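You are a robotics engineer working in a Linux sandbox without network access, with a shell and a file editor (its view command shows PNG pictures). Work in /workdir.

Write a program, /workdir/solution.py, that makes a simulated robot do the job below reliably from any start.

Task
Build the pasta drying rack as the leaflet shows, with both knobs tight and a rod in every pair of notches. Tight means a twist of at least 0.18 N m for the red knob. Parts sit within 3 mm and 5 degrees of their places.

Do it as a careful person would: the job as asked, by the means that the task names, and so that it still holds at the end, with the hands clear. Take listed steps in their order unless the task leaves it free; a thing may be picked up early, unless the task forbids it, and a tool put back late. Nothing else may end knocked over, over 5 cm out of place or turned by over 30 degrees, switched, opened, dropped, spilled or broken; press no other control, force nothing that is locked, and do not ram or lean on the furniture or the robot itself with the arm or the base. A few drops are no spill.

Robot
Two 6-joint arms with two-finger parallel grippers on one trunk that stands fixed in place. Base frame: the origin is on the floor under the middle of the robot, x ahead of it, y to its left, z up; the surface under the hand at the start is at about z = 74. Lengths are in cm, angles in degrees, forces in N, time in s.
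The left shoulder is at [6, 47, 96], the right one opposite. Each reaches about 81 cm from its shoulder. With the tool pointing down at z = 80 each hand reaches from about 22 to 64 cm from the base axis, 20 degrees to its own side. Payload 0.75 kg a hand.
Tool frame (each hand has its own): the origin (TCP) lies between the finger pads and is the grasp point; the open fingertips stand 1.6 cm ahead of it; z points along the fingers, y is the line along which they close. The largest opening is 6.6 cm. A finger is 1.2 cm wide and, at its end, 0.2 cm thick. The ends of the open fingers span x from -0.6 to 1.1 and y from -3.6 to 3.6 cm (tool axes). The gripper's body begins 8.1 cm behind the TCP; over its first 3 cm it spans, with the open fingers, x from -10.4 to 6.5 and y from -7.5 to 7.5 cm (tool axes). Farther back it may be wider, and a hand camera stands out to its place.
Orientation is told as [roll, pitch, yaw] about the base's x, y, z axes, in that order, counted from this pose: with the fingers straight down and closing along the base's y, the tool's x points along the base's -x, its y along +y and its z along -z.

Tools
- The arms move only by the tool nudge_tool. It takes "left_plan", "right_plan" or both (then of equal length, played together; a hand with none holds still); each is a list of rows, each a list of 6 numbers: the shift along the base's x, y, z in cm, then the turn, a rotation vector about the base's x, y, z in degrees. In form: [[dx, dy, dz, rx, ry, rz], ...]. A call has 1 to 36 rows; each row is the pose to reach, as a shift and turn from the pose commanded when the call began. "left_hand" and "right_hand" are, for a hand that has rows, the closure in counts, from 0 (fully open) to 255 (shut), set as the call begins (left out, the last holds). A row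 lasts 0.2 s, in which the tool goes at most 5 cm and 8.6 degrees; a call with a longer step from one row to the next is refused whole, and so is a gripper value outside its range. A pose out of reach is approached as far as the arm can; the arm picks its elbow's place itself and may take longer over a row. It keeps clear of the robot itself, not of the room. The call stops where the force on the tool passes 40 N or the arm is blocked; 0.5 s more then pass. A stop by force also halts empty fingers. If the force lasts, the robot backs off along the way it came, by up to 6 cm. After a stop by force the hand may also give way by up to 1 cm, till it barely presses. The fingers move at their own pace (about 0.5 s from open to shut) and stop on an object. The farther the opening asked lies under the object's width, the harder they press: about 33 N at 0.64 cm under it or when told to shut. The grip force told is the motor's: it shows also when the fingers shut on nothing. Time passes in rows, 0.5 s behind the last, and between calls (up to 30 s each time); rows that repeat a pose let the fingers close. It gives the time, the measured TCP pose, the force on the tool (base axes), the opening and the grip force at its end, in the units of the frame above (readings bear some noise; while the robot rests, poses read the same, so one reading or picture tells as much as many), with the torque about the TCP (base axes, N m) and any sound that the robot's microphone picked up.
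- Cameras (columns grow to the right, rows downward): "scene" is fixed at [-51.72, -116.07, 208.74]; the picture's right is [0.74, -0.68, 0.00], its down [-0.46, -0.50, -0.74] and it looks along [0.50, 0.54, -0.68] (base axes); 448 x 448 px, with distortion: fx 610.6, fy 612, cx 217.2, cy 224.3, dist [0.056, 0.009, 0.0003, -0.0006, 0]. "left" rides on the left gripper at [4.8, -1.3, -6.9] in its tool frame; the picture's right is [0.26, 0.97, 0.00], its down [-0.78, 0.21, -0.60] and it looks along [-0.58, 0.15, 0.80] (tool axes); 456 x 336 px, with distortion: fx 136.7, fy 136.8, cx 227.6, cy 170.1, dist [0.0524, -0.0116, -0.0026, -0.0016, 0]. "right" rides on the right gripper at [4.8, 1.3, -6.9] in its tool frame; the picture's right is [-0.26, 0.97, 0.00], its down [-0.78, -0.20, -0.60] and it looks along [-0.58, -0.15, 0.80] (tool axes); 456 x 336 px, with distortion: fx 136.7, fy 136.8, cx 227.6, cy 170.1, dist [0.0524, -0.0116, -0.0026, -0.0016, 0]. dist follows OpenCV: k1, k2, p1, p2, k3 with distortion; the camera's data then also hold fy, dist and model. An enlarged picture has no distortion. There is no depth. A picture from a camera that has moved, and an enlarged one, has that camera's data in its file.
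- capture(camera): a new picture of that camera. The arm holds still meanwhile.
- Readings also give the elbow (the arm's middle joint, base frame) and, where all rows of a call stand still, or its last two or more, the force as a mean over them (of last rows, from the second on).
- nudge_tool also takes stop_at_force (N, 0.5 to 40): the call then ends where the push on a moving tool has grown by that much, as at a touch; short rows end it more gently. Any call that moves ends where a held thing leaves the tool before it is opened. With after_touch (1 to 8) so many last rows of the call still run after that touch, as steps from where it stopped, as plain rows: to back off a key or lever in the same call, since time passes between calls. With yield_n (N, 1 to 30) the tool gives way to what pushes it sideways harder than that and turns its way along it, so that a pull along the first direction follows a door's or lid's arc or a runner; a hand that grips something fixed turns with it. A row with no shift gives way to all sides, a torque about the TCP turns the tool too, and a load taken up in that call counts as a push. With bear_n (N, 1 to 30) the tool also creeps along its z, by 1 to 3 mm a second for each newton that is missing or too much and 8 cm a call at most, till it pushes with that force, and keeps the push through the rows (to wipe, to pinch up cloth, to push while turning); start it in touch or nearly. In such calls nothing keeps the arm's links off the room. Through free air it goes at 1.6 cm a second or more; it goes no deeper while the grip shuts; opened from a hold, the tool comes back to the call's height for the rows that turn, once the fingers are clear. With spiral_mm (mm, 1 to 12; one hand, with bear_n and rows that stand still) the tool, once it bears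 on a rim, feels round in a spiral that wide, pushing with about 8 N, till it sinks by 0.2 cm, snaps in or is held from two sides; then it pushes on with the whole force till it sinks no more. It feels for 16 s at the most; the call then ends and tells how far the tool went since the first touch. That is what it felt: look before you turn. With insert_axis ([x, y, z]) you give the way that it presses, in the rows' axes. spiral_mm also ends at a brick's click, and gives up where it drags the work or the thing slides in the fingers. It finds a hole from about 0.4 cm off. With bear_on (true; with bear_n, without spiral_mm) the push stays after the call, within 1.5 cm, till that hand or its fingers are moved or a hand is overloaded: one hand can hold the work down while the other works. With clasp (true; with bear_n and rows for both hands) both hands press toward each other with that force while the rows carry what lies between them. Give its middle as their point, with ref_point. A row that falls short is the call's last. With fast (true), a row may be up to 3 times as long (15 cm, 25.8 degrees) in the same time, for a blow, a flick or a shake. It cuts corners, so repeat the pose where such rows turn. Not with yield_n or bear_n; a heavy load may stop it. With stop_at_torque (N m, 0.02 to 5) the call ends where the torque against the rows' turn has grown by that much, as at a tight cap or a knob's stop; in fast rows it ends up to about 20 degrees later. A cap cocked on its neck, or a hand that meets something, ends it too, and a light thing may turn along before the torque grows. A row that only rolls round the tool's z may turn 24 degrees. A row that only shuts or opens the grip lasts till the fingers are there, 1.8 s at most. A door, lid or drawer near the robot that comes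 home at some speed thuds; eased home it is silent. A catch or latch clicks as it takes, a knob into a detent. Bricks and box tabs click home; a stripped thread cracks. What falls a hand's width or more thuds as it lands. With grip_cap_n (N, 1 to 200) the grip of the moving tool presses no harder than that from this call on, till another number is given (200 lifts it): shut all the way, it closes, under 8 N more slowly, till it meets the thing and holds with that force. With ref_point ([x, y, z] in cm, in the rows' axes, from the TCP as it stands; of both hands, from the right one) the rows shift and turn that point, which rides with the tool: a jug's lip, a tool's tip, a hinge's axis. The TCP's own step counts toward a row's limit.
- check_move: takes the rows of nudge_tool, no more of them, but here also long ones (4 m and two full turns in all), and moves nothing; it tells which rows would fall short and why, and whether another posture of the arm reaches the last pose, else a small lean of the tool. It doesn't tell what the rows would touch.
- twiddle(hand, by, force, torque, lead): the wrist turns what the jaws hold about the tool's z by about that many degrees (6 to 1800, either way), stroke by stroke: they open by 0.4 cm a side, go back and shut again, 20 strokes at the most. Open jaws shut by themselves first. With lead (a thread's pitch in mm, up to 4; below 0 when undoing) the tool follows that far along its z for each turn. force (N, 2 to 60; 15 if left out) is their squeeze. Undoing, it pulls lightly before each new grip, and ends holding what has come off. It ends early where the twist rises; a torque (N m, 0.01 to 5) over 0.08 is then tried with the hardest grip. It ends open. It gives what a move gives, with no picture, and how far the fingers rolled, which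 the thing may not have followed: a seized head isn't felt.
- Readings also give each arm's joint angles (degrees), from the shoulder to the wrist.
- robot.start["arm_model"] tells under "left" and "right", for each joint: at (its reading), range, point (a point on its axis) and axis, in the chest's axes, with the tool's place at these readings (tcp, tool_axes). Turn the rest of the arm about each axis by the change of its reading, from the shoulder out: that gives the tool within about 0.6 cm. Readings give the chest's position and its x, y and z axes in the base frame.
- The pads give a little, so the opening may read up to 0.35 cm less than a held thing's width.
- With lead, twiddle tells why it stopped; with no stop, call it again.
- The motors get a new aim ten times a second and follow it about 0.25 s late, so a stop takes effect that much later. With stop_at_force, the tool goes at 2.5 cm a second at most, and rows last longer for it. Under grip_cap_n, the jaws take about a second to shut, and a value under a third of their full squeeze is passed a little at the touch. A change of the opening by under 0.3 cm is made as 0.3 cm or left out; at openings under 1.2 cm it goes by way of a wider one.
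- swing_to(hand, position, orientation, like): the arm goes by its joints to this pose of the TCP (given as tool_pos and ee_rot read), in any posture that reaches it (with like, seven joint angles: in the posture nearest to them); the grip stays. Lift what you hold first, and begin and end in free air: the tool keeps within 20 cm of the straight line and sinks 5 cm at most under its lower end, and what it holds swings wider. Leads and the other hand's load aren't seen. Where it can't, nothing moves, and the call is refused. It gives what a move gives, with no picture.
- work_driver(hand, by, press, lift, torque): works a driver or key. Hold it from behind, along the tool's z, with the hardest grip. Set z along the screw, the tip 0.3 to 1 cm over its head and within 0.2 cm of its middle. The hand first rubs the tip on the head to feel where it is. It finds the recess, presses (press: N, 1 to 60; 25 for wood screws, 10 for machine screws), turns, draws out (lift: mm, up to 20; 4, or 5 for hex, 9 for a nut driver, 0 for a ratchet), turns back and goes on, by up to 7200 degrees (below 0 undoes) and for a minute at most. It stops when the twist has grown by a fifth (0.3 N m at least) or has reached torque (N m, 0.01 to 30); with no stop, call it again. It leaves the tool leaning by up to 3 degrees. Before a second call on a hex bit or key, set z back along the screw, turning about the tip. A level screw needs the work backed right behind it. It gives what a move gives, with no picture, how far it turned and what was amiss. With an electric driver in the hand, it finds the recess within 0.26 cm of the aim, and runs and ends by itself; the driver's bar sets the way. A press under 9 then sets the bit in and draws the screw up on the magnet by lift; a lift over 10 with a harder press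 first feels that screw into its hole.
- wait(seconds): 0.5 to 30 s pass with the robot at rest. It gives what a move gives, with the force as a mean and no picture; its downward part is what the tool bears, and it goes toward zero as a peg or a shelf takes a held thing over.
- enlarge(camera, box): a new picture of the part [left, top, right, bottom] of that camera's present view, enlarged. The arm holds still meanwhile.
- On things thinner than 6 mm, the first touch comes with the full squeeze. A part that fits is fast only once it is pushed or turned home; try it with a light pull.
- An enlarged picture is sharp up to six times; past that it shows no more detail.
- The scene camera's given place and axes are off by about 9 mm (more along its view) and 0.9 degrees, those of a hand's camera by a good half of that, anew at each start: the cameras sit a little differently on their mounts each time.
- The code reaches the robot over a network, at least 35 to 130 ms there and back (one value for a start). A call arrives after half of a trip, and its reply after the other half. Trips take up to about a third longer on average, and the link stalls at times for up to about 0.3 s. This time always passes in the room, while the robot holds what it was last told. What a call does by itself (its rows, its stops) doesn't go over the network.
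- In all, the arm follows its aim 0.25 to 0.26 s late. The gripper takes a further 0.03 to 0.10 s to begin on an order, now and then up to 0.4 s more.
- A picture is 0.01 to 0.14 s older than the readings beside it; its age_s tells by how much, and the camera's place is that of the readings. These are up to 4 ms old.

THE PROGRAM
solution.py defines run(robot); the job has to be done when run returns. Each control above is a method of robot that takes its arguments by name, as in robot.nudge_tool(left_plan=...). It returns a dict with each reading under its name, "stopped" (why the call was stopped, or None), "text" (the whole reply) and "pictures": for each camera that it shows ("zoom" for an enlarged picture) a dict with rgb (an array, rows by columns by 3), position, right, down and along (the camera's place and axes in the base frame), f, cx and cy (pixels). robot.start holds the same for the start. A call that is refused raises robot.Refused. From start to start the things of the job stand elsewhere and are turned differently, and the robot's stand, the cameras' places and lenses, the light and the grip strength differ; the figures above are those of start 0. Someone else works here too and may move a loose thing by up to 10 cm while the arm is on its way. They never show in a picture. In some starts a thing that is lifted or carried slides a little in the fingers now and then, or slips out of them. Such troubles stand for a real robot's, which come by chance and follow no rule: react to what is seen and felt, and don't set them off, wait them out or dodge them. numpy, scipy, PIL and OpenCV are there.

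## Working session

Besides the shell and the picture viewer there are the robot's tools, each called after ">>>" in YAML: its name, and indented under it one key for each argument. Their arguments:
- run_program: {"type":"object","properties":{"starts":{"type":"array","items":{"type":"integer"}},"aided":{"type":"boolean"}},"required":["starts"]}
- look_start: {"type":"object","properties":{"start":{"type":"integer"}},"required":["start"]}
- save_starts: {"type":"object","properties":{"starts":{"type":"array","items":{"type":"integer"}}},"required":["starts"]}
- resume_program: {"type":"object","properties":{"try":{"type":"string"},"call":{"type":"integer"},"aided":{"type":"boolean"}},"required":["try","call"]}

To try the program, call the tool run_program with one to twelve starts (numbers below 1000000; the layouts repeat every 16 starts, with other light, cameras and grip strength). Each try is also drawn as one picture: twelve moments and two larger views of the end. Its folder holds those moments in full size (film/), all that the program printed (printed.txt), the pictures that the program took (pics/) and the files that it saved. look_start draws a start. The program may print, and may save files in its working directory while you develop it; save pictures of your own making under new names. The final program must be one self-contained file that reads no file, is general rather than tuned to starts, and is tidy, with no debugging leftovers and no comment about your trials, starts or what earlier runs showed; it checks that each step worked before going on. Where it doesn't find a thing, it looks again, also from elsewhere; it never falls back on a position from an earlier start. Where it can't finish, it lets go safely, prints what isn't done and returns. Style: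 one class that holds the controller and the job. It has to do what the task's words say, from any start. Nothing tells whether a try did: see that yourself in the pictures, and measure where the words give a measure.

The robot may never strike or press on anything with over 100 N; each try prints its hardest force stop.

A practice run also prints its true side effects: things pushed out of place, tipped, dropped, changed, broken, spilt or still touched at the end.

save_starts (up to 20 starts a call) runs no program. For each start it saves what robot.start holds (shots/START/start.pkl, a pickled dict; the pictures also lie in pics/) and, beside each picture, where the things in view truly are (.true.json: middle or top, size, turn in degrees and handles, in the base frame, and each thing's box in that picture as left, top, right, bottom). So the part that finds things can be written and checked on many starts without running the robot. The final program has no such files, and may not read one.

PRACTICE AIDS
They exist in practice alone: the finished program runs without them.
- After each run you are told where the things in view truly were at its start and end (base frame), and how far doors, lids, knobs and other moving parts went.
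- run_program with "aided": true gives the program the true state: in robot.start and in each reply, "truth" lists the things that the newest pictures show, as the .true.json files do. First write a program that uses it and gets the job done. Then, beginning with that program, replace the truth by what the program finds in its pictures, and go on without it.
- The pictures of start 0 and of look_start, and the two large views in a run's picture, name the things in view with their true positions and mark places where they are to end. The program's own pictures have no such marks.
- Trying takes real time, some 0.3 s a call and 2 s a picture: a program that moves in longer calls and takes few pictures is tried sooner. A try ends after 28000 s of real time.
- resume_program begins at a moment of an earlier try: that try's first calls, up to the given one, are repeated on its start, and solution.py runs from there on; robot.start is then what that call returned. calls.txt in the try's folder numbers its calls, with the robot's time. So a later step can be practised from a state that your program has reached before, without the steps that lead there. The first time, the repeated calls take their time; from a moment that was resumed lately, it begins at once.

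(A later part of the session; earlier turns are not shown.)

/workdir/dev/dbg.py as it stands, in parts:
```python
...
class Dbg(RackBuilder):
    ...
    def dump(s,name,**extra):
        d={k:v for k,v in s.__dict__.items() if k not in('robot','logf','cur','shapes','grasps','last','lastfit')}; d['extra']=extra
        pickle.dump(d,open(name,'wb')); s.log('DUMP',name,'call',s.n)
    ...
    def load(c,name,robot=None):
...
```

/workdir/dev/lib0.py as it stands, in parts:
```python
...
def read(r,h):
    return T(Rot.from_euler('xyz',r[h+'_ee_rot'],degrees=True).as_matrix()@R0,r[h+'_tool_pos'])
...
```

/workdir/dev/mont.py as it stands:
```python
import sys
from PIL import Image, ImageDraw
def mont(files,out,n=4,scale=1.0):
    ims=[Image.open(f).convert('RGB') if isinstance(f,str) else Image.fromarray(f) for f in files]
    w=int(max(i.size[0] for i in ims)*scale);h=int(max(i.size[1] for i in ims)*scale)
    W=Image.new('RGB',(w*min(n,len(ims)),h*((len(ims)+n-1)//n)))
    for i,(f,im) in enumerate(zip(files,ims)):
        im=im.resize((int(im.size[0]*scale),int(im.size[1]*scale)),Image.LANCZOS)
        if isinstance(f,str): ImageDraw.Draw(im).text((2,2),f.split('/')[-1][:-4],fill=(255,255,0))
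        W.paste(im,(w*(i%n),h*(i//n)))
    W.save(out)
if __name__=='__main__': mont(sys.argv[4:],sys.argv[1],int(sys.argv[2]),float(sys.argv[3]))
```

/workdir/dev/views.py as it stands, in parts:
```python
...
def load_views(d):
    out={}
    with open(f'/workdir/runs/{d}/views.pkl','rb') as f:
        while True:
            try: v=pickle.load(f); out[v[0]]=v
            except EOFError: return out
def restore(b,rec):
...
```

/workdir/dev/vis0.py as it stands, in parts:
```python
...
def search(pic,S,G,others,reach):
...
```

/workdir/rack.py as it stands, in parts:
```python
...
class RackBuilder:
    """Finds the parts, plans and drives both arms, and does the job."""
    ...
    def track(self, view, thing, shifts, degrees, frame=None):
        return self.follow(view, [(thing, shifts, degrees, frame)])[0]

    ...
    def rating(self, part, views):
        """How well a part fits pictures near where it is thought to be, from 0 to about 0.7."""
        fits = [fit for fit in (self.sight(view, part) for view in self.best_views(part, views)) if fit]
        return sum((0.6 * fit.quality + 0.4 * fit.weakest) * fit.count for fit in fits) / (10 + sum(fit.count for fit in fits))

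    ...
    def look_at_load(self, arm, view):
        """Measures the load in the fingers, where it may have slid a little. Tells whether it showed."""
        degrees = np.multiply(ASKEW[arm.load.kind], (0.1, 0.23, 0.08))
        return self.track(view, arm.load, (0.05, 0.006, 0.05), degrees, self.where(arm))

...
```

```bash
cd /workdir; cat src/k_job.py
```

```text
    # ------------------------------------------------------------------ fitting the parts

    def target(self, seat):
        """Where a seat truly is, by the measured poses of the parts that it rests on."""
        poses = [self.where(on.part) @ invert(on.pose) @ seat.pose for on in seat.on]
        if len(poses) == 1:
            return poses[0]
        a, b = (poses[0] @ shift(z=SOCKET_X))[:3, 3], (poses[1] @ shift(z=-SOCKET_X))[:3, 3]
        pose = advance(poses[0], np.r_[(a + b) / 2 - poses[0][:3, 3], np.cross(poses[0][:3, 2], (a - b) / np.linalg.norm(a - b))])
        return pose @ shift(z=(invert(pose) @ self.where(self.base) @ seat.pose)[2, 3] / 2)

    def misfit(self, seat):
        """How far a seat's part is from its place. A raised edge of the tray counts more: it rides on a rail."""
        marks = np.array(MARKS[seat.kind])
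        misses = carry(self.where(seat.part), marks) - carry(self.target(seat), marks)
        return max(np.linalg.norm(misses, axis=1).max(), 3 * misses[:, 2].max() * (seat.kind == "tray"))

    def look_at_rack(self, view):
        """Measures the rack's frame in a picture. Tells for each of its parts whether it showed."""
        moves = [(self.base, (0.04, 0.04, 0.003), (0.03, 0.03, 0.15), None)]
        for seat in self.seats[:5]:
            if seat.part:
                moves.append((seat.part, 0.005, (0.1, 0.1, 0.3) if seat.kind == "upright" else 0.05, self.where(seat.part)))
        return {move[0].name: seen for move, seen in zip(moves, self.follow(view, moves))}

    def look_at_part(self, view, part):
        """Measures a part in its seat. Tells whether it showed there."""
        return self.track(view, part, *SEATED[part.kind], self.where(part))

    def look_at_seat(self, seat):
        """Measures the held part and what it is to rest on, in one picture."""
        seen = self.look_at_rack(self.in_hand(self.right))
        if True not in seen.values() or all(seen[on.part.name] is False for on in seat.on):
            raise RuntimeError(f"{seat.on[0].part.name} is not where it was")
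        if not self.holds_well(self.right):
            raise RuntimeError(f"{self.right.load.name} has slid in the fingers")

    def hover(self, seat, height, offset=(0, 0, 0)):
        """The tool's pose with the held part some height over its seat."""
        return shift(*seat.aim_off + (0, 0, height)) @ self.target(seat) @ invert(self.right.load.pose) @ shift(*offset)

    def height(self, seat):
        """How high the held part is over its seat."""
        return gap(self.hover(seat, 0), self.where(self.right))[2]

    def push(self, arm, point, force):
        """Presses down with a force at a point of the tool, then eases off."""
        aim = arm.aim
        lead = self.give(arm, arm.joints, point, (0, 0, -force))
        if force and self.play(arm, [aim + lead * share for share in (0.33, 0.67, 1, 1)]):
            self.play(arm, [aim])

    def line_up(self, seat):
        """Brings the held part to where it almost touches its seat. Returns its leading point, in the tool's frame."""
        arm, way = self.right, FITTING[seat.kind]
        tip = carry(arm.load.pose, np.array([way.tip]))[0]
        self.settle(arm, self.hover(seat, way.clear + 0.8), tip, (0.15, 0.15, 0.3), way.degrees, 2)
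        self.look_at_seat(seat)
        self.settle(arm, self.hover(seat, way.entry + 0.35), tip, (way.play, way.play, 0.22), way.degrees, 5)
        return tip

    def engaged(self, seat):
        """Whether a tenon that sticks is in its hole, so that drawing it out would lift the other part along."""
        self.in_hand(self.right)
        miss = gap(self.target(seat), self.where(self.right.load))
        return miss[2] < FITTING[seat.kind].entry - 0.6 and np.linalg.norm(miss[3:5]) < np.radians(4)

    def lower_into(self, seat):
        """Lowers the held part into its seat. Tells whether it went in."""
        arm, way, tip = self.right, FITTING[seat.kind], self.line_up(seat)
        tenon = way.entry > 1.5
        for height in [way.entry - 0.7] * tenon + [way.last]:
            self.glide(arm, self.hover(seat, height), 0.25, free=False)
            if self.height(seat) > height + 0.3 and not way.force:
                self.glide(arm, self.hover(seat, height - 0.15), 0.25, free=False)
            hindered = self.height(seat) > height + 0.4
            if hindered:
                self.push(arm, tip, way.force / 2)
            if hindered and not (self.engaged(seat) if tenon and height < 0 else self.height(seat) < height + 0.4):
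                return False
        if way.force:
            self.push(arm, tip, way.force)
            if self.height(seat) > way.last + 0.4:
                self.push(arm, tip, 1.8 * way.force)
        else:
            self.settle(arm, self.hover(seat, way.last), tip, (0.09, 0.09, 0.4), 1, 3)
        return True

    def start_thread(self, seat):
        """Sets the held knob on its stud and turns it a little. Tells whether a light pull lifts the bearer along."""
        arm, knob, bearer = self.right, self.right.load, seat.on[0].part
        self.line_up(seat)
        self.raise_by(arm, 0.3 - self.height(seat), 0.15, free=False)
        self.roll(arm, np.degrees(arm.aim[5]) + 69, 23)
        rolled = turn("z", gap(self.where(knob), self.target(seat))[5])
        self.reframe(knob, rolled)
        for _ in range(3):
            if self.height(seat) < STUD + 0.35:
                self.glide(arm, self.hover(seat, STUD + 0.6), 0.3)
        view = self.photograph(arm)
        self.look_at_load(arm, view)
        known, lying, fits = self.cov.copy(), bearer.pose, []
        lift = self.where(bearer)[:3, :3].T @ gap(self.hover(seat, CAUGHT), self.where(arm))[:3]
        self.loosen(bearer, (0.1, 0.1, 0.15), 1)
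        for bearer.pose in (lying @ shift(*lift), lying):
            fits += filter(None, [self.sight(view, bearer)])
        self.cov, fit = known, max(fits, key=lambda each: each.quality + each.weakest, default=None)
        if fit and (invert(fit.pose) @ self.relation(knob, arm.camera)[0])[2, 3] > BEARER_TOP + STUD + 0.1:
            self.reframe(knob, invert(rolled))
            return False
        self.glide(arm, self.hover(seat, CAUGHT - 0.15), 0.3, free=False)
        self.push(arm, (0, 0, 0), FITTING["knob"].force)
        return True

    def insert(self, seat, beyond):
        """One try at getting the held part into its seat, aimed so much farther from the camera. Tells whether it went in."""
        arm, way = self.right, FITTING[seat.kind]
        away = (self.target(seat) - self.where(arm.camera))[:3, 3] * (1, 1, 0)
        seat.aim_off = beyond * away / np.linalg.norm(away)
        views = [self.hover(seat, way.clear + 1.2, np.multiply(way.view, (1, side, 1))) for side in (1, -1)]
        self.glide(arm, min(views, key=lambda pose: np.linalg.norm(pose[:3, 3] - SHOULDER["right"])))
        self.look_at_seat(seat)
        if self.start_thread(seat) if seat.kind == "knob" else self.lower_into(seat):
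            return True
        self.raise_by(arm, way.clear + 1.2 - self.height(seat))
        return False

    def slip_in(self, seat):
        """Sets the tray down on the corner next to the fingers, draws that corner up against the rails, and lays the tray flat."""
        arm, tray = self.right, self.right.load
        sides = np.sign(invert(tray.pose)[:2, 3])
        corner = shift(*sides * (9, 5))

        def held(short, height, tilt=1):
            lean = spin("x", -3.5 * tilt * sides[1]) @ spin("y", 2 * tilt * sides[0])
            return self.target(seat) @ corner @ shift(*-sides * short, height) @ lean @ invert(tray.pose @ corner)

        self.glide(arm, held((0.7, 3), 2))
        self.look_at_seat(seat)
        self.settle(arm, held(0.7, 0.9), (tray.pose @ corner)[:3, 3], (0.15, 0.15, 0.25))
        self.glide(arm, held(0.7, 0), 0.25, free=False)
        lead = self.give(arm, arm.joints, FINGERTIP, self.target(seat)[:3, :2] @ sides * 1.3)
        lead = gap(self.where(arm), self.forward(arm.name, arm.joints + arm.bias + lead))
        for goal in (held(-0.25, -0.08), held(-0.25, -0.15, 0)):
            self.glide(arm, advance(goal, lead), 0.12, free=False)
        self.glide(arm, self.where(arm), free=False)
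        self.loosen(self.base, (0.3, 0.3, 0), (0, 0, 1))

    def fit_part(self, seat):
        """Puts the part in the right hand into its seat."""
        arm, part = self.right, self.right.load
        slack = 0.9 if seat.kind == "tray" else 0.2  # a fingertip may come to rest on a rail
        cost, joints, symmetry = self.placings(arm, seat.kind, self.target(seat), invert(part.pose)[None], self.obstacles(), slack)
        if not np.isfinite(cost[0]):
            raise RuntimeError(f"{part.name} can't be fitted as it is held")
        self.reframe(part, invert(symmetry[0]))
        self.withdraw(self.left)
        self.travel(arm, joints[0])
        if seat.kind == "tray":
            self.slip_in(seat)
        elif not any(self.insert(seat, beyond) for beyond in BEYOND.get(seat.kind, np.zeros(4))):
            raise RuntimeError(f"{part.name} does not go in")
        support = seat.on[0].part
        self.put(part, support, invert(self.where(support)) @ self.target(seat) @ shift(z=CAUGHT * (seat.kind == "knob")), 0.02, 0.05)
        seat.part, part.seat, arm.load = part, seat, None

    def regrip(self, seat, degrees):
        """Winds the open hand round a knob to an angle and grips it again. Returns how high the knob stands over its bearer."""
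        arm, knob = self.right, seat.part
        self.set_fingers(arm, 4.0)
        self.roll(arm, degrees, 23)
        view = self.photograph(arm)
        self.look_at_rack(view)
        if not self.look_at_part(view, knob) or np.linalg.norm(gap(self.target(seat), self.where(knob))[:2]) > 0.35:
            raise RuntimeError(f"{knob.name} is not on its stud")
        self.reframe(knob, turn("z", gap(self.where(knob), self.where(arm) @ TOOL_DOWN)[5]))
        self.settle(arm, self.where(knob) @ shift(z=1.95) @ TOOL_DOWN, (0, 0, 1), (0.1, 0.1, 0.25), 1.2, 3)
        self.set_fingers(arm, 0)
        return gap(self.target(seat), self.where(knob))[2]

    def wring(self, twist):
        """Turns a gripped knob on slowly, by so little that it stays between slipping fingers. Tells whether the twist came."""
        return not self.roll(self.right, np.degrees(self.right.aim[5]) + 34, 4, stop_at_torque=twist)

    def tighten(self, seat):
        """Screws a knob down stroke by stroke, wrings it until the wrist has felt it tight, and turns its bearer square again."""
        arm, bearer, down, wrings = self.right, seat.on[0], False, []
        if arm.gripping:
            self.roll(arm, STROKE, 23, stop_at_torque=0.12)
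        else:
            joints = self.placings(arm, "knob", self.target(seat), self.grasps["knob"].poses[:1], self.obstacles(seat.part))[1]
            self.travel(arm, joints[0], 4.0)
        for _ in range(30):
            height = self.regrip(seat, 37 * len(wrings) % 280 - STROKE)  # how well the fingers hold varies round the knob
            if sum(wrings) >= (2 if len(wrings) < 8 else 1):
                skew = np.degrees(gap(self.where(self.base) @ bearer.pose, self.where(bearer.part))[5])
                self.roll(arm, np.degrees(arm.aim[5]) + np.clip(skew, -4, 0), 4)
                return
            if down and height < 0.25:
                felt = self.wring(max(TWIST_AIM - 0.01 * len(wrings), TWIST_ENOUGH))
                down = felt or any(wrings) or arm.twist > 0.08 or arm.opening < 2.7
                wrings += [felt] * bool(down)
            else:
                down = not self.roll(arm, STROKE, 23 if height > 0.15 else 12, stop_at_torque=0.12) or height < 0.08
        raise RuntimeError(f"{seat.part.name} does not get tight")

    def fill(self, seat):
        """Fetches the handiest part of a seat's kind, fits it, lets go and sees that it sits."""
        def effort(part):
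            self.level(part)
            if part.parent in self.arms or self.middle(part)[2] > TABLE_Z + 3:
                return -1 - (part.parent in self.arms)
            return min(self.pickings(arm, part.kind, self.where(part), self.obstacles(part)).min() for arm in self.arms)

        if not seat.part:
            loose = [part for part in self.parts if part.kind == seat.kind and not part.seat and not part.lost]
            if not loose:
                raise RuntimeError(f"no loose {seat.kind} is in sight")
            part = min(loose, key=effort)
            self.fetch(part, self.wanted(seat, self.target(seat), self.obstacles(part)), self.where(self.base))
            self.fit_part(seat)
        if seat.kind == "knob":
            self.tighten(seat)
        seat.done = True
        if self.right.gripping:
            self.release(self.right)
            view = self.look_over(self.middle(seat.part), 11) if seat.kind == "tray" else self.photograph(self.right)
            self.loosen(seat.part, *SEATED[seat.kind], self.where(seat.part))
            self.look_at_rack(view)
            if self.look_at_part(view, seat.part) is False or self.misfit(seat) > MISFIT:
                raise RuntimeError(f"{seat.part.name} seems not to sit")

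    def inspect(self):
        """Looks the rack over from above, and empties the seats whose parts are gone or don't sit."""
        filled = [seat for seat in self.seats if seat.part]
        top = self.where(self.base) @ shift(z=BASE_TOP + (POST_LENGTH + 2) * (len(filled) > 1))
        looks = []
        for x, yaw in ((SOCKET_X - 2, 60), (2 - SOCKET_X, -60)):
            view = self.look_over((top @ shift(x))[:3, 3], 10, yaw)
            looks.append(self.look_at_rack(view))
            looks[-1].update({seat.part.name: self.look_at_part(view, seat.part) for seat in filled if seat.kind in ("knob", "rod")})
        if not any(True in look.values() for look in looks):
            raise RuntimeError("the rack is not where it was")
        for seat in filled[::-1]:
            part, seen = seat.part, [look[seat.part.name] for look in looks]
            gone = False in seen and True not in seen
            fast = seat.kind == "knob" and seat.done or any(on is seat for other in self.seats if other.part for on in other.on)
            leeway = {"knob": STUD, "rod": 0.2, "tray": 1.0 * (len(filled) > 1)}.get(seat.kind, 0)  # for what is hard to see
            if not fast and (gone or self.misfit(seat) > MISFIT + leeway):
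                self.attach(part, None)
                seat.part, seat.done, part.seat, part.lost, part.fallen = None, False, None, gone, gone

    # ------------------------------------------------------------------ the job

    def lay_loads_aside(self):
        for arm in self.arms:
            if arm.load:
                self.attempt(lambda: self.lay_aside(arm, self.where(self.base)))

    def recover(self):
        """After a setback: frees the hands, and looks anew for the base, the loose parts and those in their seats."""
        for arm in self.arms:
            if arm.gripping and not arm.load:
                self.release(arm)
        for arm in self.arms:
            self.withdraw(arm)
        views = self.survey(offset=(0, 0, 4, -3)[self.stalls % 4])
        if self.table is not None:
            self.find_base(views)
        if any(seat.part for seat in self.seats):
            self.inspect()
        self.take_stock(views)
        for part in self.parts:
            if part.fallen and not part.lost and part.parent is None and part.kind in TUMBLED:
                self.identify(part, part.spot, [self.look_over(self.middle(part), 7)])
        if self.stalls > 1:
            self.lay_loads_aside()

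    def assemble(self):
        """Does what is left of the leaflet's steps, and checks the whole."""
        if not self.seats[1].part or self.stalls > 1 and self.site_cost(self.where(self.base)) == np.inf:
            self.prepare_site()
        for seat in self.seats:
            if not seat.done:
                self.fill(seat)
        self.inspect()
        if not all(seat.done for seat in self.seats):
            raise RuntimeError("a part has left its seat")

    def attempt(self, *steps):
        """Runs steps until one meets a setback of whatever kind. Tells whether all went through."""
        try:
            for step in steps:
                step()
            return True
        except Exception as setback:
            print(f"Setback: {setback}")
            return False

    def clear_hands(self):
        self.lay_loads_aside()
        for arm in self.arms:
            if arm.gripping and not arm.load:
                self.attempt(lambda: self.release(arm))
        for arm in self.arms:
            self.attempt(lambda: self.withdraw(arm))

    def carry_on(self, steps):
        """Runs steps, and after each setback recovers and assembles on, for as long as the rack keeps growing."""
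        furthest = 0
        while self.stalls < 8 and not self.attempt(*steps):
            done, steps = sum(seat.done for seat in self.seats), [self.recover, self.assemble]
            self.stalls, furthest = 1 + self.stalls * (done <= furthest), max(done, furthest)
        self.clear_hands()

    def build(self):
        for arm in self.arms:
            self.anchor(arm)
        self.attempt(lambda: self.take_stock(self.survey()))
        self.carry_on([self.recover] * any(part.lost for part in self.parts) + [self.assemble])
        missing = [seat.kind for seat in self.seats if not seat.done]
        print(f"Not done: {', '.join(missing)}" if missing else "The rack is built.")


def run(robot):
    RackBuilder(robot).build()
```

```bash
cd /workdir; grep -nE 'bearer|SETBACK|LAY|GRASP|upright 1' runs/055_start75/log.txt | grep -v rating | sed 's/  */ /g' | cut -c1-150 | sed -n '1,400p' | awk 'NR<=30 || NR>=55' | head -110
```

```text
37:[22 20s] v 8 upright 1 OK q=0.68/0.49 n=134 d [-0.05 -0.13 0.89 -1.24 -0.04 0.28]
38:[22 20s] v 5 upright 1 OK q=0.82/0.50 n=125 d [ 0.05 0.1 -0.03 -0.03 -0.11 -0.12]
39:[22 20s] v 7 upright 1 OK q=0.78/0.50 n=75 d [-0. -0.04 0.01 0.02 -0. 0.11]
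90:[22 20s] v 6 bearer 1 OK q=0.76/0.50 n=117 d [-0.09 -0.16 0.01 0. -0.01 0.18]
91:[22 20s] v 1 bearer 1 OK q=0.79/0.50 n=132 d [-0.01 0.03 0.03 0.01 0.02 -0.2 ]
92:[22 20s] v 7 bearer 1 OK q=0.81/0.50 n=82 d [ 0.02 0. 0.03 0. -0.06 0.02]
94:[22 20s] v 5 bearer 2 OK q=0.76/0.50 n=100 d [-0.03 -0.1 0.02 0.03 -0.02 2.2 ]
95:[22 20s] v 2 bearer 2 OK q=0.82/0.50 n=96 d [ 0. 0.03 0.01 0.02 0. -0.14]
96:[22 20s] v 6 bearer 2 OK q=0.72/0.50 n=96 d [-0.04 -0.08 0.02 -0.09 0.05 -0.01]
101:[22 20s] upright 1 [ 54.14 -27.56 75.3 ] -6.5 on None
103:[22 20s] bearer 1 [35.49 -1.41 74.9 ] 90.1 on None
104:[22 20s] bearer 2 [42.78 0.3 74.9 ] 92.2 on None
117:[23 36s] GRASP right upright 1 59
121:[26 40s] v 11 upright 1 OK q=0.86/0.50 n=198 d [ 0.05 -0.07 -0.04 0.13 -0.06 -0.02]
124:[28 41s] v 12 upright 1 OK q=0.84/0.50 n=210 d [ 0.08 0.01 0.04 0.01 0. -0.02]
129:[32 46s] v 13 upright 1 OK q=0.87/0.50 n=119 d [ 0.05 -0.04 -0. -0.21 -0.4 -0.01]
130:[32 46s] LAY right upright 1 [ 35.5 -64. 75.3]
132:[34 49s] v 14 upright 1 OK q=0.86/0.50 n=118 d [-0.01 0. -0. 0.04 -0.02 -0. ]
136:[39 54s] v 15 upright 1 OK q=0.86/0.50 n=197 d [ 0.01 0.04 -0.11 0.08 -0. -0.01]
137:[39 54s] GRASP right upright 2 17
149:[47 64s] LAY right upright 2 [ 37. -56.5 75.3]
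156:[54 71s] GRASP right bearer 2 5
159:[56 75s] v 21 bearer 2 OK q=0.77/0.51 n=123 d [ 0.04 -0.08 0.09 -0.03 -0.26 0.12]
162:[58 76s] v 22 bearer 2 OK q=0.80/0.52 n=178 d [-0.03 -0.02 0.03 0.01 -0.16 0. ]
167:[62 81s] v 23 bearer 2 OK q=0.72/0.57 n=114 d [ 0.04 0.02 0.05 0.16 -0.11 0.29]
168:[62 81s] LAY right bearer 2 [ 67. -56.5 74. ]
170:[64 86s] v 24 bearer 2 OK q=0.80/0.54 n=115 d [-0. 0. 0. 0.15 -0.1 -0. ]
174:[69 90s] v 25 bearer 2 OK q=0.82/0.48 n=177 d [ 0.05 0.01 -0.11 0.04 -0.04 0.02]
175:[69 90s] GRASP right knob 2 5
187:[78 105s] LAY right knob 2 [ 34. -31. 74.]
434:[245 316s] v 82 upright 1 OK q=0.83/0.50 n=85 d [-0. -0.06 -0.01 -0.09 -0.02 -0.58]
439:[245 316s] seat upright 1 0.05 own [ 0.02 -0.01 0.01] base [ 0.01 0.02 0.01 -0.29 -0.04 -0.24]
457:[245 316s] upright 1 [ 47.23 -43.16 85.41] 5.3 on base 1
459:[245 316s] bearer 1 [ 48.7 -22.47 104.36] -29.4 on right
460:[245 316s] bearer 2 [ 67.04 -56.51 74.89] 44.8 on None
472:[245 316s] FILL bearer
473:[245 316s] LAY right bearer 1 [ 34. -11.5 74. ]
475:[247 324s] v 83 bearer 1 OK q=0.77/0.35 n=74 d [ 0.01 -0.02 0.9 -0.05 1.73 -0.27]
479:[252 329s] v 84 bearer 1 OK q=0.67/0.14 n=107 d [ 0.03 -0.04 0.06 -0.03 -0.14 0.07]
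480:[252 329s] GRASP right bearer 1 4
483:[254 336s] v 85 bearer 1 OK q=0.55/0.08 n=177 d [-0.06 0.02 0.02 -0.01 -0.02 0.09]
486:[256 337s] v 86 bearer 1 OK q=0.59/0.07 n=159 d [-0.03 -0.01 0.03 -0.01 -0.07 -0.11]
491:[260 342s] v 87 bearer 1 OK q=0.50/0.12 n=94 d [ 0.18 -0.01 0.19 -0.15 -0.11 0.17]
494:[263 348s] v 88 bearer 1 BAD q=0.40/0.06 n=89 d [-0.01 -0.03 0.06 0.11 0.63 0.1 ]
513:[263 348s] v 88 bearer 1 OK q=0.57/0.08 n=160 d [ 0.13 -0.01 -0.4 0.23 -11.71 -0.39]
516:[263 348s] v 88 upright 1 OK q=0.77/0.53 n=91 d [-0.06 0.08 -0.05 0.06 0.2 -0.02]
517:[263 348s] SETBACK RuntimeError('bearer 1 has slid in the fingers') ['assemble', 'fill', 'fit_part', '<genexpr>', 'insert', 'look_at_seat']
544:[289 386s] v 100 upright 1 OK q=0.83/0.50 n=87 d [-0.03 -0.04 -0.05 -0.07 -0.01 -0.36]
549:[289 386s] seat upright 1 0.06 own [ 0.03 -0. -0.02] base [ 0. 0.03 -0.02 -0.29 -0.03 -0.63]
566:[289 386s] upright 1 [ 47.29 -43.13 85.38] 1.0 on base 1
568:[289 386s] bearer 1 [ 49.07 -22.44 104.54] -30.3 on right
569:[289 386s] bearer 2 LOST [ 67.05 -56.51 74.89] 44.8 on None
581:[289 386s] LAY right bearer 1 [ 44.5 -58. 74. ]
583:[291 396s] v 101 bearer 1 OK q=0.49/0.09 n=168 d [ 0.11 0.01 -0.05 -0.04 -0.26 -0.65]
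587:[296 401s] v 102 bearer 1 OK q=0.58/0.33 n=173 d [-1.27 -0.04 -0.12 -0. -0.12 0.8 ]
588:[296 401s] FILL bearer
589:[296 401s] GRASP right bearer 1 1
592:[298 404s] v 103 bearer 1 OK q=0.59/0.17 n=175 d [-0.11 -0.02 -0.02 -0.01 0.06 -0.04]
595:[300 405s] v 104 bearer 1 OK q=0.61/0.09 n=159 d [-0.02 0.02 0.02 -0.01 -0.02 0.09]
600:[304 410s] v 105 bearer 1 OK q=0.43/0.04 n=94 d [-0.27 0.01 0.26 0.22 0.84 -0.45]
603:[307 414s] v 106 bearer 1 BAD q=0.42/0.06 n=91 d [-0. -0.01 0.01 0.1 0.1 0.05]
629:[307 414s] v 106 bearer 1 OK q=0.54/0.13 n=97 d [-0.11 -0. 0.1 0.38 8.29 -0.14]
632:[307 414s] v 106 upright 1 OK q=0.77/0.54 n=89 d [ 0.03 0.1 -0.04 0. 0.03 0.23]
636:[310 423s] v 107 bearer 1 OK q=0.43/0.16 n=82 d [ 0. -0.01 -0.01 0.17 -0.17 0.09]
639:[310 423s] v 107 upright 1 BAD q=0.07/0.06 n=33 d [-0.01 -0. -0. 0.01 -0.01 0.02]
640:[310 423s] SETBACK RuntimeError('upright 1 is not where it was') ['assemble', 'fill', 'fit_part', '<genexpr>', 'insert', 'lower_into', 'line_up', 
666:[336 457s] v 119 upright 1 OK q=0.82/0.50 n=83 d [-0. -0.01 -0.02 -0.07 -0.02 -0.37]
671:[336 457s] seat upright 1 0.07 own [ 0.04 -0.01 -0.03] base [ 0.01 0.04 -0.03 -0.35 -0. -0.87]
673:[336 457s] INSPECTED 3 lost ['bearer 2']
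686:[336 457s] v 116 bearer 2 OK q=0.53/0.24 n=22 d [-0.8 -1.13 0. -0.03 0. -1.36]
687:[336 457s] v 115 bearer 2 BAD q=0.31/0.30 n=23 d [-0.02 0.09 -0.06 0.1 -0.02 -0.11]
688:[336 457s] v 112 bearer 2 BAD q=0.42/0.36 n=63 d [ 0.14 -0.16 -0. -0.02 -0.08 -0.68]
693:[336 457s] upright 1 [ 47.44 -43.17 85.37] -8.7 on base 1
695:[336 457s] bearer 1 [ 47.45 -21.68 105.14] -30.0 on right
696:[336 457s] bearer 2 [ 73.44 -48.6 74.9 ] 53.6 on None
708:[336 457s] LAY right bearer 1 [ 46. -64. 74.]
710:[338 464s] v 120 bearer 1 BAD q=0.41/0.06 n=98 d [ 0.01 -0.02 0.07 0.07 -0.96 0.2 ]
714:[343 469s] v 121 bearer 1 OK q=0.59/0.08 n=171 d [ 0.12 0.02 -0.02 0.01 0.02 0.41]
715:[343 469s] FILL bearer
716:[343 469s] GRASP right bearer 1 4
719:[345 475s] v 122 bearer 1 OK q=0.69/0.28 n=171 d [-0.05 -0.03 -0.03 0.02 0.04 -0.05]
722:[347 477s] v 123 bearer 1 OK q=0.70/0.30 n=161 d [ 0.02 0.01 0.03 0.02 -0.07 -0.07]
728:[352 483s] v 124 bearer 1 OK q=0.58/0.28 n=96 d [ 0.24 0.02 -0.12 0.01 -2.25 0.12]
731:[355 491s] v 125 bearer 1 OK q=0.62/0.36 n=90 d [-0.03 0. 0.03 -0.02 -0.1 -0.07]
734:[355 491s] v 125 upright 1 OK q=0.77/0.54 n=83 d [-0.01 0.08 -0.07 0.09 0.03 0.2 ]
737:[357 493s] v 126 bearer 1 OK q=0.59/0.32 n=77 d [ 0.01 0. 0.01 -0.04 0.13 -0.02]
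740:[357 493s] v 126 upright 1 BAD q=0.11/0.05 n=30 d [-0. -0.01 -0. 0.01 -0. 0.02]
741:[357 493s] SETBACK RuntimeError('upright 1 is not where it was') ['assemble', 'fill', 'fit_part', '<genexpr>', 'insert', 'lower_into', 'line_up', 
767:[383 527s] v 138 upright 1 OK q=0.84/0.50 n=86 d [ 0.01 -0.03 -0.01 -0.01 -0.01 -0.27]
772:[383 527s] seat upright 1 0.08 own [ 0.04 -0.01 -0.04] base [ 0.01 0.04 -0.04 -0.25 0.06 -0.87]
791:[383 527s] upright 1 [ 47.52 -43.18 85.36] -21.4 on base 1
793:[383 527s] bearer 1 [ 47.7 -21.83 104.45] -29.3 on right
794:[383 527s] bearer 2 LOST [ 73.51 -48.61 74.9 ] 53.6 on None
806:[383 527s] LAY right bearer 1 [ 46. -64. 74.]
808:[385 534s] v 139 bearer 1 OK q=0.58/0.38 n=95 d [-0.02 0.01 0.04 -0.04 0.36 -0.07]
812:[390 539s] v 140 bearer 1 OK q=0.57/0.33 n=171 d [ 0.08 0.19 0.07 -0.09 0.02 0.15]
813:[390 539s] FILL bearer
814:[390 539s] GRASP right bearer 1 1
817:[392 540s] v 141 bearer 1 OK q=0.57/0.31 n=172 d [ 0.02 0.02 0.04 -0.06 0.09 -0.04]
820:[394 542s] v 142 bearer 1 OK q=0.49/0.24 n=141 d [ 0.01 0.02 0.06 -0.01 0.24 -0.01]
825:[398 547s] v 143 bearer 1 BAD q=0.33/0.10 n=95 d [-0.01 0.1 0.19 -0.26 1.82 -0.04]
827:[398 547s] SETBACK RuntimeError('bearer 1 does not show in the right hand') ['assemble', 'fill', 'fetch', 'pick', 'in_hand']
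853:[424 586s] v 155 upright 1 OK q=0.81/0.50 n=86 d [-0. -0.05 -0.03 -0.14 -0.04 -0.18]
858:[424 586s] seat upright 1 0.08 own [ 0.03 -0.01 -0.05] base [ 0.01 0.03 -0.05 -0.29 -0.05 -1.07]
860:[424 586s] INSPECTED 3 lost ['bearer 2']
875:[424 586s] upright 1 [ 47.56 -43.16 85.35] -2.0 on base 1
877:[424 586s] bearer 1 [ 47.77 -21.67 104.9 ] -29.6 on right
878:[424 586s] bearer 2 LOST [ 73.51 -48.61 74.9 ] 53.6 on None
890:[424 586s] LAY right bearer 1 [ 46. -64. 74.]
892:[426 593s] v 156 bearer 1 BAD q=0.38/0.12 n=90 d [-0.01 0.08 0.19 -0.84 2.04 0.18]
```

```bash
cd /workdir; cat > /tmp/st.py <<'E'
import re,glob,collections,numpy as np
R=collections.defaultdict(list)
for f in sorted(glob.glob('/workdir/runs/0[45]*_start*/log.txt')):
    run=f.split('/')[-2]
    if int(run[:3])<41: continue
    L=open(f).read().split('\n'); ctx=None
    for i,l in enumerate(L):
        m=re.search(r'GRASP (\w+) (\w+ \d) (\d+)',l)
        if m: ctx=[m[2],'table',0,m[1]]; continue
        if ' gripped' in l and ctx: ctx[1]='hand'; ctx[2]=0; continue
        if 'LAY ' in l or 'LOWERED' in l or 'SETBACK' in l or 'FILLED' in l or 'THREAD' in l or 'SLIDE' in l: ctx=None; continue
        m=re.search(r'v +(\d+) (\w+ \d) (OK|BAD) q=([\d.]+)/(-?[\d.]+) n=(\d+) d \[(.*)\]',l)
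        if m and ctx and m[2]==ctx[0]:
            R[ctx[0].split()[0],ctx[1],min(ctx[2],1)].append((float(m[4])+0.5*min(float(m[5]),.5),float(m[4]),float(m[5]),int(m[6]),run,m[1],np.round(np.linalg.norm(np.array(m[7].split(),float)[:3]),2))); ctx[2]+=1
for k in sorted(R):
    a=sorted(R[k]); s=np.array([x[0] for x in a])
    print(k,len(a),'pct',np.percentile(s,[2,5,10,50]).round(2))
    print('   ',' | '.join(f'{x[1]:.2f}/{x[2]:.2f} n{x[3]} {x[4][:3]}_{x[4][9:]} v{x[5]} d{x[6]}' for x in a if x[0]<0.85 and x[1]>0.42 and not x[4].endswith('75'))[:900])
E
python3 /tmp/st.py
```

```text
('base', 'hand', 0) 28 pct [0.78 0.8  0.86 1.06]
    0.74/0.07 n152 055_69 v23 d0.04 | 0.74/0.07 n155 055_73 v35 d0.02 | 0.80/0.09 n162 053_68 v18 d0.12
('base', 'hand', 1) 214 pct [0.8  0.85 0.96 1.05]
    0.74/0.05 n153 055_73 v40 d0.05 | 0.74/0.06 n156 055_73 v38 d0.02 | 0.75/0.05 n155 055_73 v39 d0.01 | 0.76/0.07 n154 055_73 v36 d0.02 | 0.76/0.08 n154 055_73 v37 d0.02 | 0.78/0.05 n154 055_69 v24 d0.01 | 0.78/0.07 n155 055_69 v26 d0.08 | 0.79/0.05 n152 055_69 v27 d0.1 | 0.79/0.08 n152 055_69 v25 d0.06 | 0.82/0.05 n161 053_68 v20 d0.1
('base', 'table', 0) 28 pct [1.07 1.07 1.08 1.1 ]
    
('base', 'table', 1) 28 pct [1.03 1.04 1.05 1.08]
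    
('bearer', 'hand', 0) 69 pct [0.46 0.55 0.72 1.07]
    0.59/0.14 n70 055_77 v65 d0.14 | 0.60/0.23 n80 055_69 v31 d0.05 | 0.66/0.23 n73 053_64 v31 d0.1 | 0.64/0.34 n90 053_66 v80 d0.04 | 0.64/0.36 n73 053_67 v59 d0.05 | 0.62/0.43 n100 053_60 v61 d0.29
('bearer', 'hand', 1) 98 pct [0.45 0.6  0.85 1.08]
    
('bearer', 'table', 0) 72 pct [0.57 0.67 0.84 1.08]
    
('bearer', 'table', 1) 71 pct [0.46 0.62 0.85 1.07]
    
('knob', 'hand', 0) 65 pct [0.6  0.69 0.86 1.06]
    0.52/0.12 n73 055_74 v61 d0.08 | 0.57/0.18 n67 053_61 v77 d0.02 | 0.58/0.21 n68 053_59 v28 d0.07 | 0.59/0.21 n65 053_65 v91 d0.09 | 0.59/0.21 n67 055_61 v77 d0.04
('knob', 'hand', 1) 143 pct [0.87 0.93 0.96 1.02]
    0.62/0.42 n54 055_71 v80 d0.03 | 0.63/0.40 n67 055_76 v86 d0.05 | 0.63/0.43 n68 053_63 v83 d0.02
('knob', 'table', 0) 67 pct [1.03 1.04 1.05 1.08]
    
('knob', 'table', 1) 66 pct [0.94 0.95 0.99 1.07]
    
('rod', 'hand', 0) 308 pct [1.01 1.03 1.05 1.1 ]
    0.74/0.15 n127 055_76 v120 d0.31 | 0.74/0.16 n142 053_66 v183 d0.32
('rod', 'hand', 1) 464 pct [1.01 1.03 1.06 1.1 ]
    0.74/0.09 n127 055_76 v121 d0.06
('rod', 'table', 0) 312 pct [1.   1.02 1.04 1.1 ]
    
('rod', 'table', 1) 312 pct [1.02 1.04 1.06 1.1 ]
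    
('tray', 'hand', 0) 42 pct [0.92 0.95 0.96 1.08]
    
('tray', 'hand', 1) 90 pct [0.92 0.98 1.03 1.1 ]
    0.67/0.18 n411 055_73 v51 d0.29
('tray', 'table', 0) 45 pct [0.02 0.31 1.07 1.11]
    
('tray', 'table', 1) 42 pct [0.99 1.   1.02 1.11]
    
('upright', 'hand', 0) 96 pct [1.01 1.06 1.06 1.09]
    
('upright', 'hand', 1) 92 pct [0.86 0.88 0.96 1.08]
    0.69/0.25 n116 053_60 v42 d0.07 | 0.79/0.05 n53 053_65 v49 d0.12
('upright', 'table', 0) 101 pct [1.02 1.09 1.1  1.12]
    0.48/0.12 n122 055_73 v11 d0.35
('upright', 'table', 1) 100 pct [1.09 1.09 1.1  1.12]
    
```

```bash
cd /workdir; python3 dev/mont.py /tmp/m1.png 3 0.9 runs/055_start73/v011.jpg runs/055_start73/v012.jpg runs/055_start77/v065.jpg runs/055_start69/v031.jpg runs/055_start74/v061.jpg runs/055_start61/v077.jpg runs/055_start76/v120.jpg runs/055_start73/v051.jpg runs/055_start69/v024.jpg; grep -A8 'v  *11 upright' runs/055_start73/log.txt | sed 's/  */ /g' | cut -c1-150;  grep -A8 'v  *65 bearer' runs/055_start77/log.txt | sed 's/  */ /g' | cut -c1-150; grep -A6 'v  *61 knob' runs/055_start74/log.txt | sed 's/  */ /g' | cut -c1-150
```

```text
[25 40s] v 11 upright 1 OK q=0.48/0.12 n=122 d [ 0.01 0.35 0. -0.25 0.01 -0.01]
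[26 41s] drive right 2 1.3s at [ 38.11 -28.6 79.5 ] miss [-0.04 0.07 0.06 -0.16 -0.12 0.2 ] q [ 0.23 -0.1 0.01 -0.29 0.06 0.24] F [0.2, -0.1, 2.4] o 4
[26 41s] settled True [-0.04 0.07 0.06 -0.16 -0.12 0.2 ]
[27 41s] v 12 upright 1 BAD q=0.39/0.05 n=226 d [ 0.02 0.15 -0.01 -0.09 0.04 -0.03]
[27 41s] SETBACK RuntimeError('upright 1 is not where it was') ['assemble', 'prepare_site', 'park', 'pick', 'close_on', 'mislay']
[27 41s] DUMP set27.pkl call 27
[28 44s] drive right 22 3.0s at [ 33.04 -50.16 104.21] miss [-0.04 -0.14 -0.21 0.12 0.82 -0.46] q [-0.32 0.55 -0.1 0.02 0.39 0.14] F [0.6, -0.3, -3.9]
[29 47s] drive left 23 2.4s at [ 29.1 12.12 104.05] miss [-0.1 -0.12 -0.05 0.19 0.08 0.12] q [-0.22 0.24 -0.23 0.03 0.19 -0.34] F [-4.7, 5.5, -3.8] o 
[31 48s] drive left 10 1.8s at [ 44.01 11.89 104.13] miss [-0.01 0.11 -0.13 0.13 0.15 -0.13] q [ 0.09 -0.1 0.39 -0.05 -0.14 0.2 ] F [-7.7, 7.3, -4.5] 
[200 233s] v 65 bearer 2 OK q=0.59/0.14 n=70 d [ 0.11 -0.07 -0.05 -0.1 -1.19 0.06]
[201 238s] drive right 35 4.9s at [ 51.72 -45.01 99.95] miss [ 0.13 -0.02 -0.3 -0.28 0.96 0.02] q [ 0.08 0.9 -0.84 -0.32 0.91 0.17] F [9.0, 0.9, -1.3]
[202 239s] drive right 3 1.1s at [ 51.28 -41.07 99.28] miss [ 0.05 0.01 0.18 0.27 -0.24 -0.03] q [-0.11 -0.12 -0.12 0.29 -0.03 -0.15] F [-6.5, -0.9, -
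[203 239s] v 66 bearer 2 OK q=0.82/0.54 n=71 d [-0.12 0.07 0.11 0.03 0.68 -0.28]
[203 239s] v 66 base 1 OK q=0.86/0.50 n=56 d [ 0.04 0.22 0.04 0.23 -0.03 -0.15]
[203 239s] v 66 tray 1 OK q=0.85/0.50 n=177 d [ 0.04 -0.03 -0.02 -0.03 -0.07 0.08]
[203 239s] v 66 upright 1 OK q=0.74/0.51 n=57 d [-0.05 0.04 -0.01 -0.17 -0.1 -0. ]
[203 239s] v 66 upright 2 OK q=0.85/0.50 n=13 d [-0.03 0.08 0.02 0.02 0.07 0.2 ]
[204 241s] drive right 3 1.8s at [ 51.93 -44.83 98.98] miss [ 0.12 -0.17 -0.01 -0.1 -0.16 -0.01] q [-0.21 0.13 -0.12 -0.04 -0.16 -0.21] F [-4.7, 0.1, 
[202 259s] v 61 knob 1 OK q=0.52/0.12 n=73 d [-0.03 0.05 0.05 0.62 0.79 -0.01]
[203 266s] drive right 25 7.0s at [ 49.22 -40.68 101.25] miss [ 0.06 0.08 0.05 0.1 -0.39 0.09] q [ 0.07 -0.13 0.1 0.04 -0.36 -0.02] F [-7.0, -0.3, -2.
[204 267s] drive right 3 1.2s at [ 51.82 -40.31 99.33] miss [-0.04 -0.06 -0.09 0.12 -0.13 -0.03] q [-0.1 -0.2 0.48 0.1 -0.42 -0.09] F [-8.3, -1.7, -1.
[205 267s] v 62 knob 1 OK q=0.75/0.50 n=70 d [-0.06 0.01 0.02 0.28 1.08 0.01]
[205 267s] v 62 base 1 OK q=0.88/0.50 n=79 d [ 0.01 -0.02 -0.02 -0.03 -0.02 0.01]
[205 267s] v 62 tray 1 OK q=0.87/0.57 n=417 d [ 0.02 -0.02 -0.1 -0.16 0.21 0.01]
[205 267s] v 62 upright 1 OK q=0.79/0.51 n=63 d [ 0.01 -0.01 -0.02 0.01 -0.09 0.26]
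```

View /tmp/m1.png

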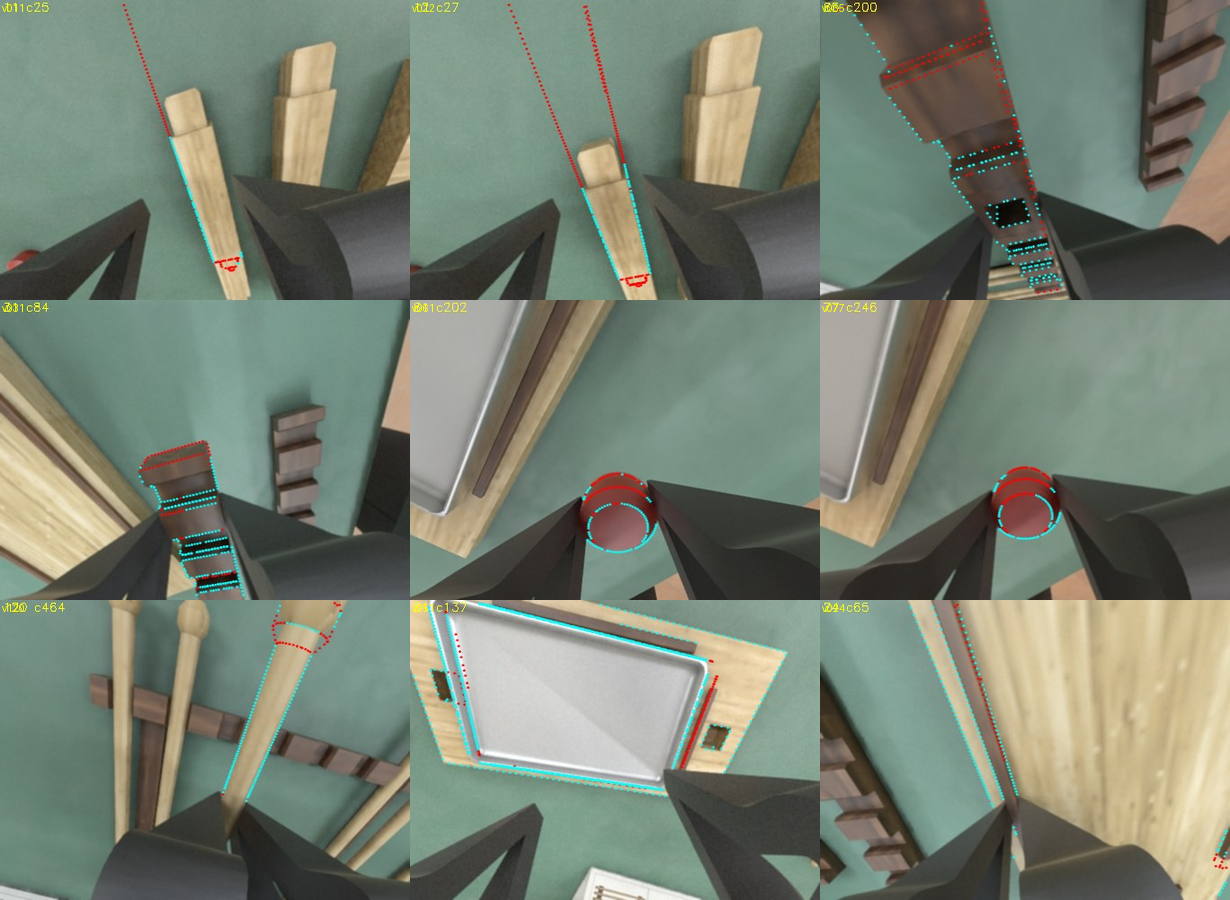

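```bash
cd /workdir/dev; cat > /tmp/e.py <<'E'
import re,sys,os
from views import *
from multiprocessing import Pool
os.chdir('/tmp')
class Q(Dbg):
    def log(s,*a): pass
    def accept(s,v,t,f): return RackBuilder.accept(s,v,t,f)
def job(run):
    L=open(f'/workdir/runs/{run}/log.txt').read().split('\n'); ctx=None; todo=[]
    for l in L:
        m=re.search(r'GRASP (\w+) (\w+ \d) (\d+)',l)
        if m: ctx=[m[2],'table']; continue
        if ' gripped' in l and ctx: ctx[1]='hand'; continue
        if 'LOWERED' in l or 'SETBACK' in l or 'FILLED' in l or 'THREAD' in l or 'SLIDE' in l or 'LAY ' in l: ctx=None; continue
        m=re.search(r'v +(\d+) (\w+ \d) (OK|BAD) q=',l)
        if m and ctx and m[2]==ctx[0] and (not todo or todo[-1][0]!=int(m[1])): todo.append((int(m[1]),*ctx))
    V=load_views(run); b=Q.load(f'/workdir/runs/{run}/stock.pkl'); out=[]
    for i,name,c in todo:
        v=restore(b,V[i]); p=next(x for x in b.parts if x.name==name)
        if c=='hand':
            if p.parent is not v.arm: continue
            ok=b.look_at_load(v.arm,v)
        else: ok=b.track(v,p,(0.1,0.1,0.03 if p.kind=='rod' else 0.002),(0.03,0.03,0.5))
        out.append((p.kind,c,b.rating(p,[v]),run[9:],i,bool(ok)))
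    return out
import glob
runs=[r.split('/')[-1] for r in sorted(glob.glob('/workdir/runs/055_*'))]
R=sum(Pool(os.cpu_count()).map(job,runs,1),[]); pickle.dump(R,open('/tmp/R.pkl','wb'))
for k in sorted({r[:2] for r in R}):
    a=sorted(r[2:] for r in R if r[:2]==k)
    print(k,len(a),np.percentile([x[0] for x in a],[5,25,50]),' '.join(f'{x[0]:.2f}({x[1]}v{x[2]})' for x in a if x[0]<0.58 and x[3])[:700])
E
nproc; time PYTHONPATH=.:$PYTHONPATH python3 /tmp/e.py
```

```text
2
('base', 'table') 24 [0.63 0.68 0.7 ] 
('bearer', 'hand') 85 [0.26 0.59 0.63] 0.25(75v107) 0.26(75v105) 0.27(75v106) 0.27(75v87) 0.35(75v68) 0.37(75v69) 0.39(69v31) 0.40(75v124) 0.44(75v126) 0.46(77v65) 0.49(75v125) 0.50(73v44) 0.50(73v104) 0.52(73v103) 0.54(69v67) 0.55(73v102)
('bearer', 'table') 73 [0.35 0.6  0.64] 0.32(75v175) 0.38(75v85) 0.38(75v67) 0.38(75v86) 0.39(75v142) 0.40(75v66) 0.40(75v103) 0.41(75v159) 0.41(75v104) 0.45(75v141) 0.50(75v122) 0.51(75v158) 0.52(75v123) 0.56(69v29)
('knob', 'hand') 98 [0.47 0.55 0.57] 0.32(75v28) 0.34(74v61) 0.40(61v77) 0.44(71v80) 0.47(76v86) 0.47(70v95) 0.49(76v69) 0.50(75v46) 0.52(61v80) 0.53(74v80) 0.53(61v79) 0.53(78v63) 0.53(74v64) 0.53(72v99) 0.53(71v101) 0.53(61v43) 0.53(59v100) 0.53(77v77) 0.54(77v96) 0.54(70v93) 0.54(74v81) 0.54(71v99) 0.55(73v117) 0.55(72v123) 0.55(73v116) 0.55(61v98) 0.55(61v96) 0.55(59v46) 0.55(78v79) 0.55(61v97) 0.55(76v84) 0.56(74v63) 0.56(72v122) 0.56(72v124) 0.56(59v83) 0.56(70v94) 0.56(71v79) 0.56(69v99) 0.56(77v79) 0.56(72v98) 0.57(77v98) 0.57(76v85) 0.57(77v97) 0.57(61v78) 0.57(59v97) 0.57(71v102) 0.57(59v82) 0.57(61v95) 0.57(70v77) 0.57(59v28) 0.57(78v80) 0.57(77v43) 0.57(70v92) 0.57(74v62) 0.57(59v99) 0.57(78v62) 0.57(73v133) 0.57(78
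('knob', 'table') 64 [0.56 0.59 0.6 ] 0.54(72v61) 0.55(74v60) 0.55(61v76) 0.56(75v45) 0.57(77v76) 0.57(77v75) 0.58(71v98) 0.58(59v79) 0.58(72v60) 0.58(61v42)
('rod', 'hand') 436 [0.59 0.65 0.66] 0.47(69v139) 0.49(76v120) 0.50(76v121) 0.53(76v141) 0.55(76v150) 0.55(72v210) 0.56(72v179) 0.57(76v140) 0.57(76v151) 0.57(70v159) 0.57(72v169) 0.57(76v130) 0.57(70v180) 0.57(72v180) 0.57(72v173) 0.58(59v175) 0.58(69v163)
('rod', 'table') 354 [0.63 0.66 0.68] 0.53(76v122) 0.58(72v172)
('tray', 'hand') 32 [0.56 0.61 0.63] 0.54(75v52) 0.55(74v32) 0.56(74v33) 0.57(77v48) 0.57(69v36) 0.57(69v37)
('tray', 'table') 39 [0.64 0.69 0.7 ] 
('upright', 'hand') 94 [0.58 0.63 0.65] 0.45(75v56) 0.51(69v13) 0.51(59v57) 0.57(71v36) 0.57(78v37)
('upright', 'table') 96 [0.66 0.67 0.68] 0.32(73v11)
real	1m24.490s
user	2m22.010s
sys	0m5.350s
```

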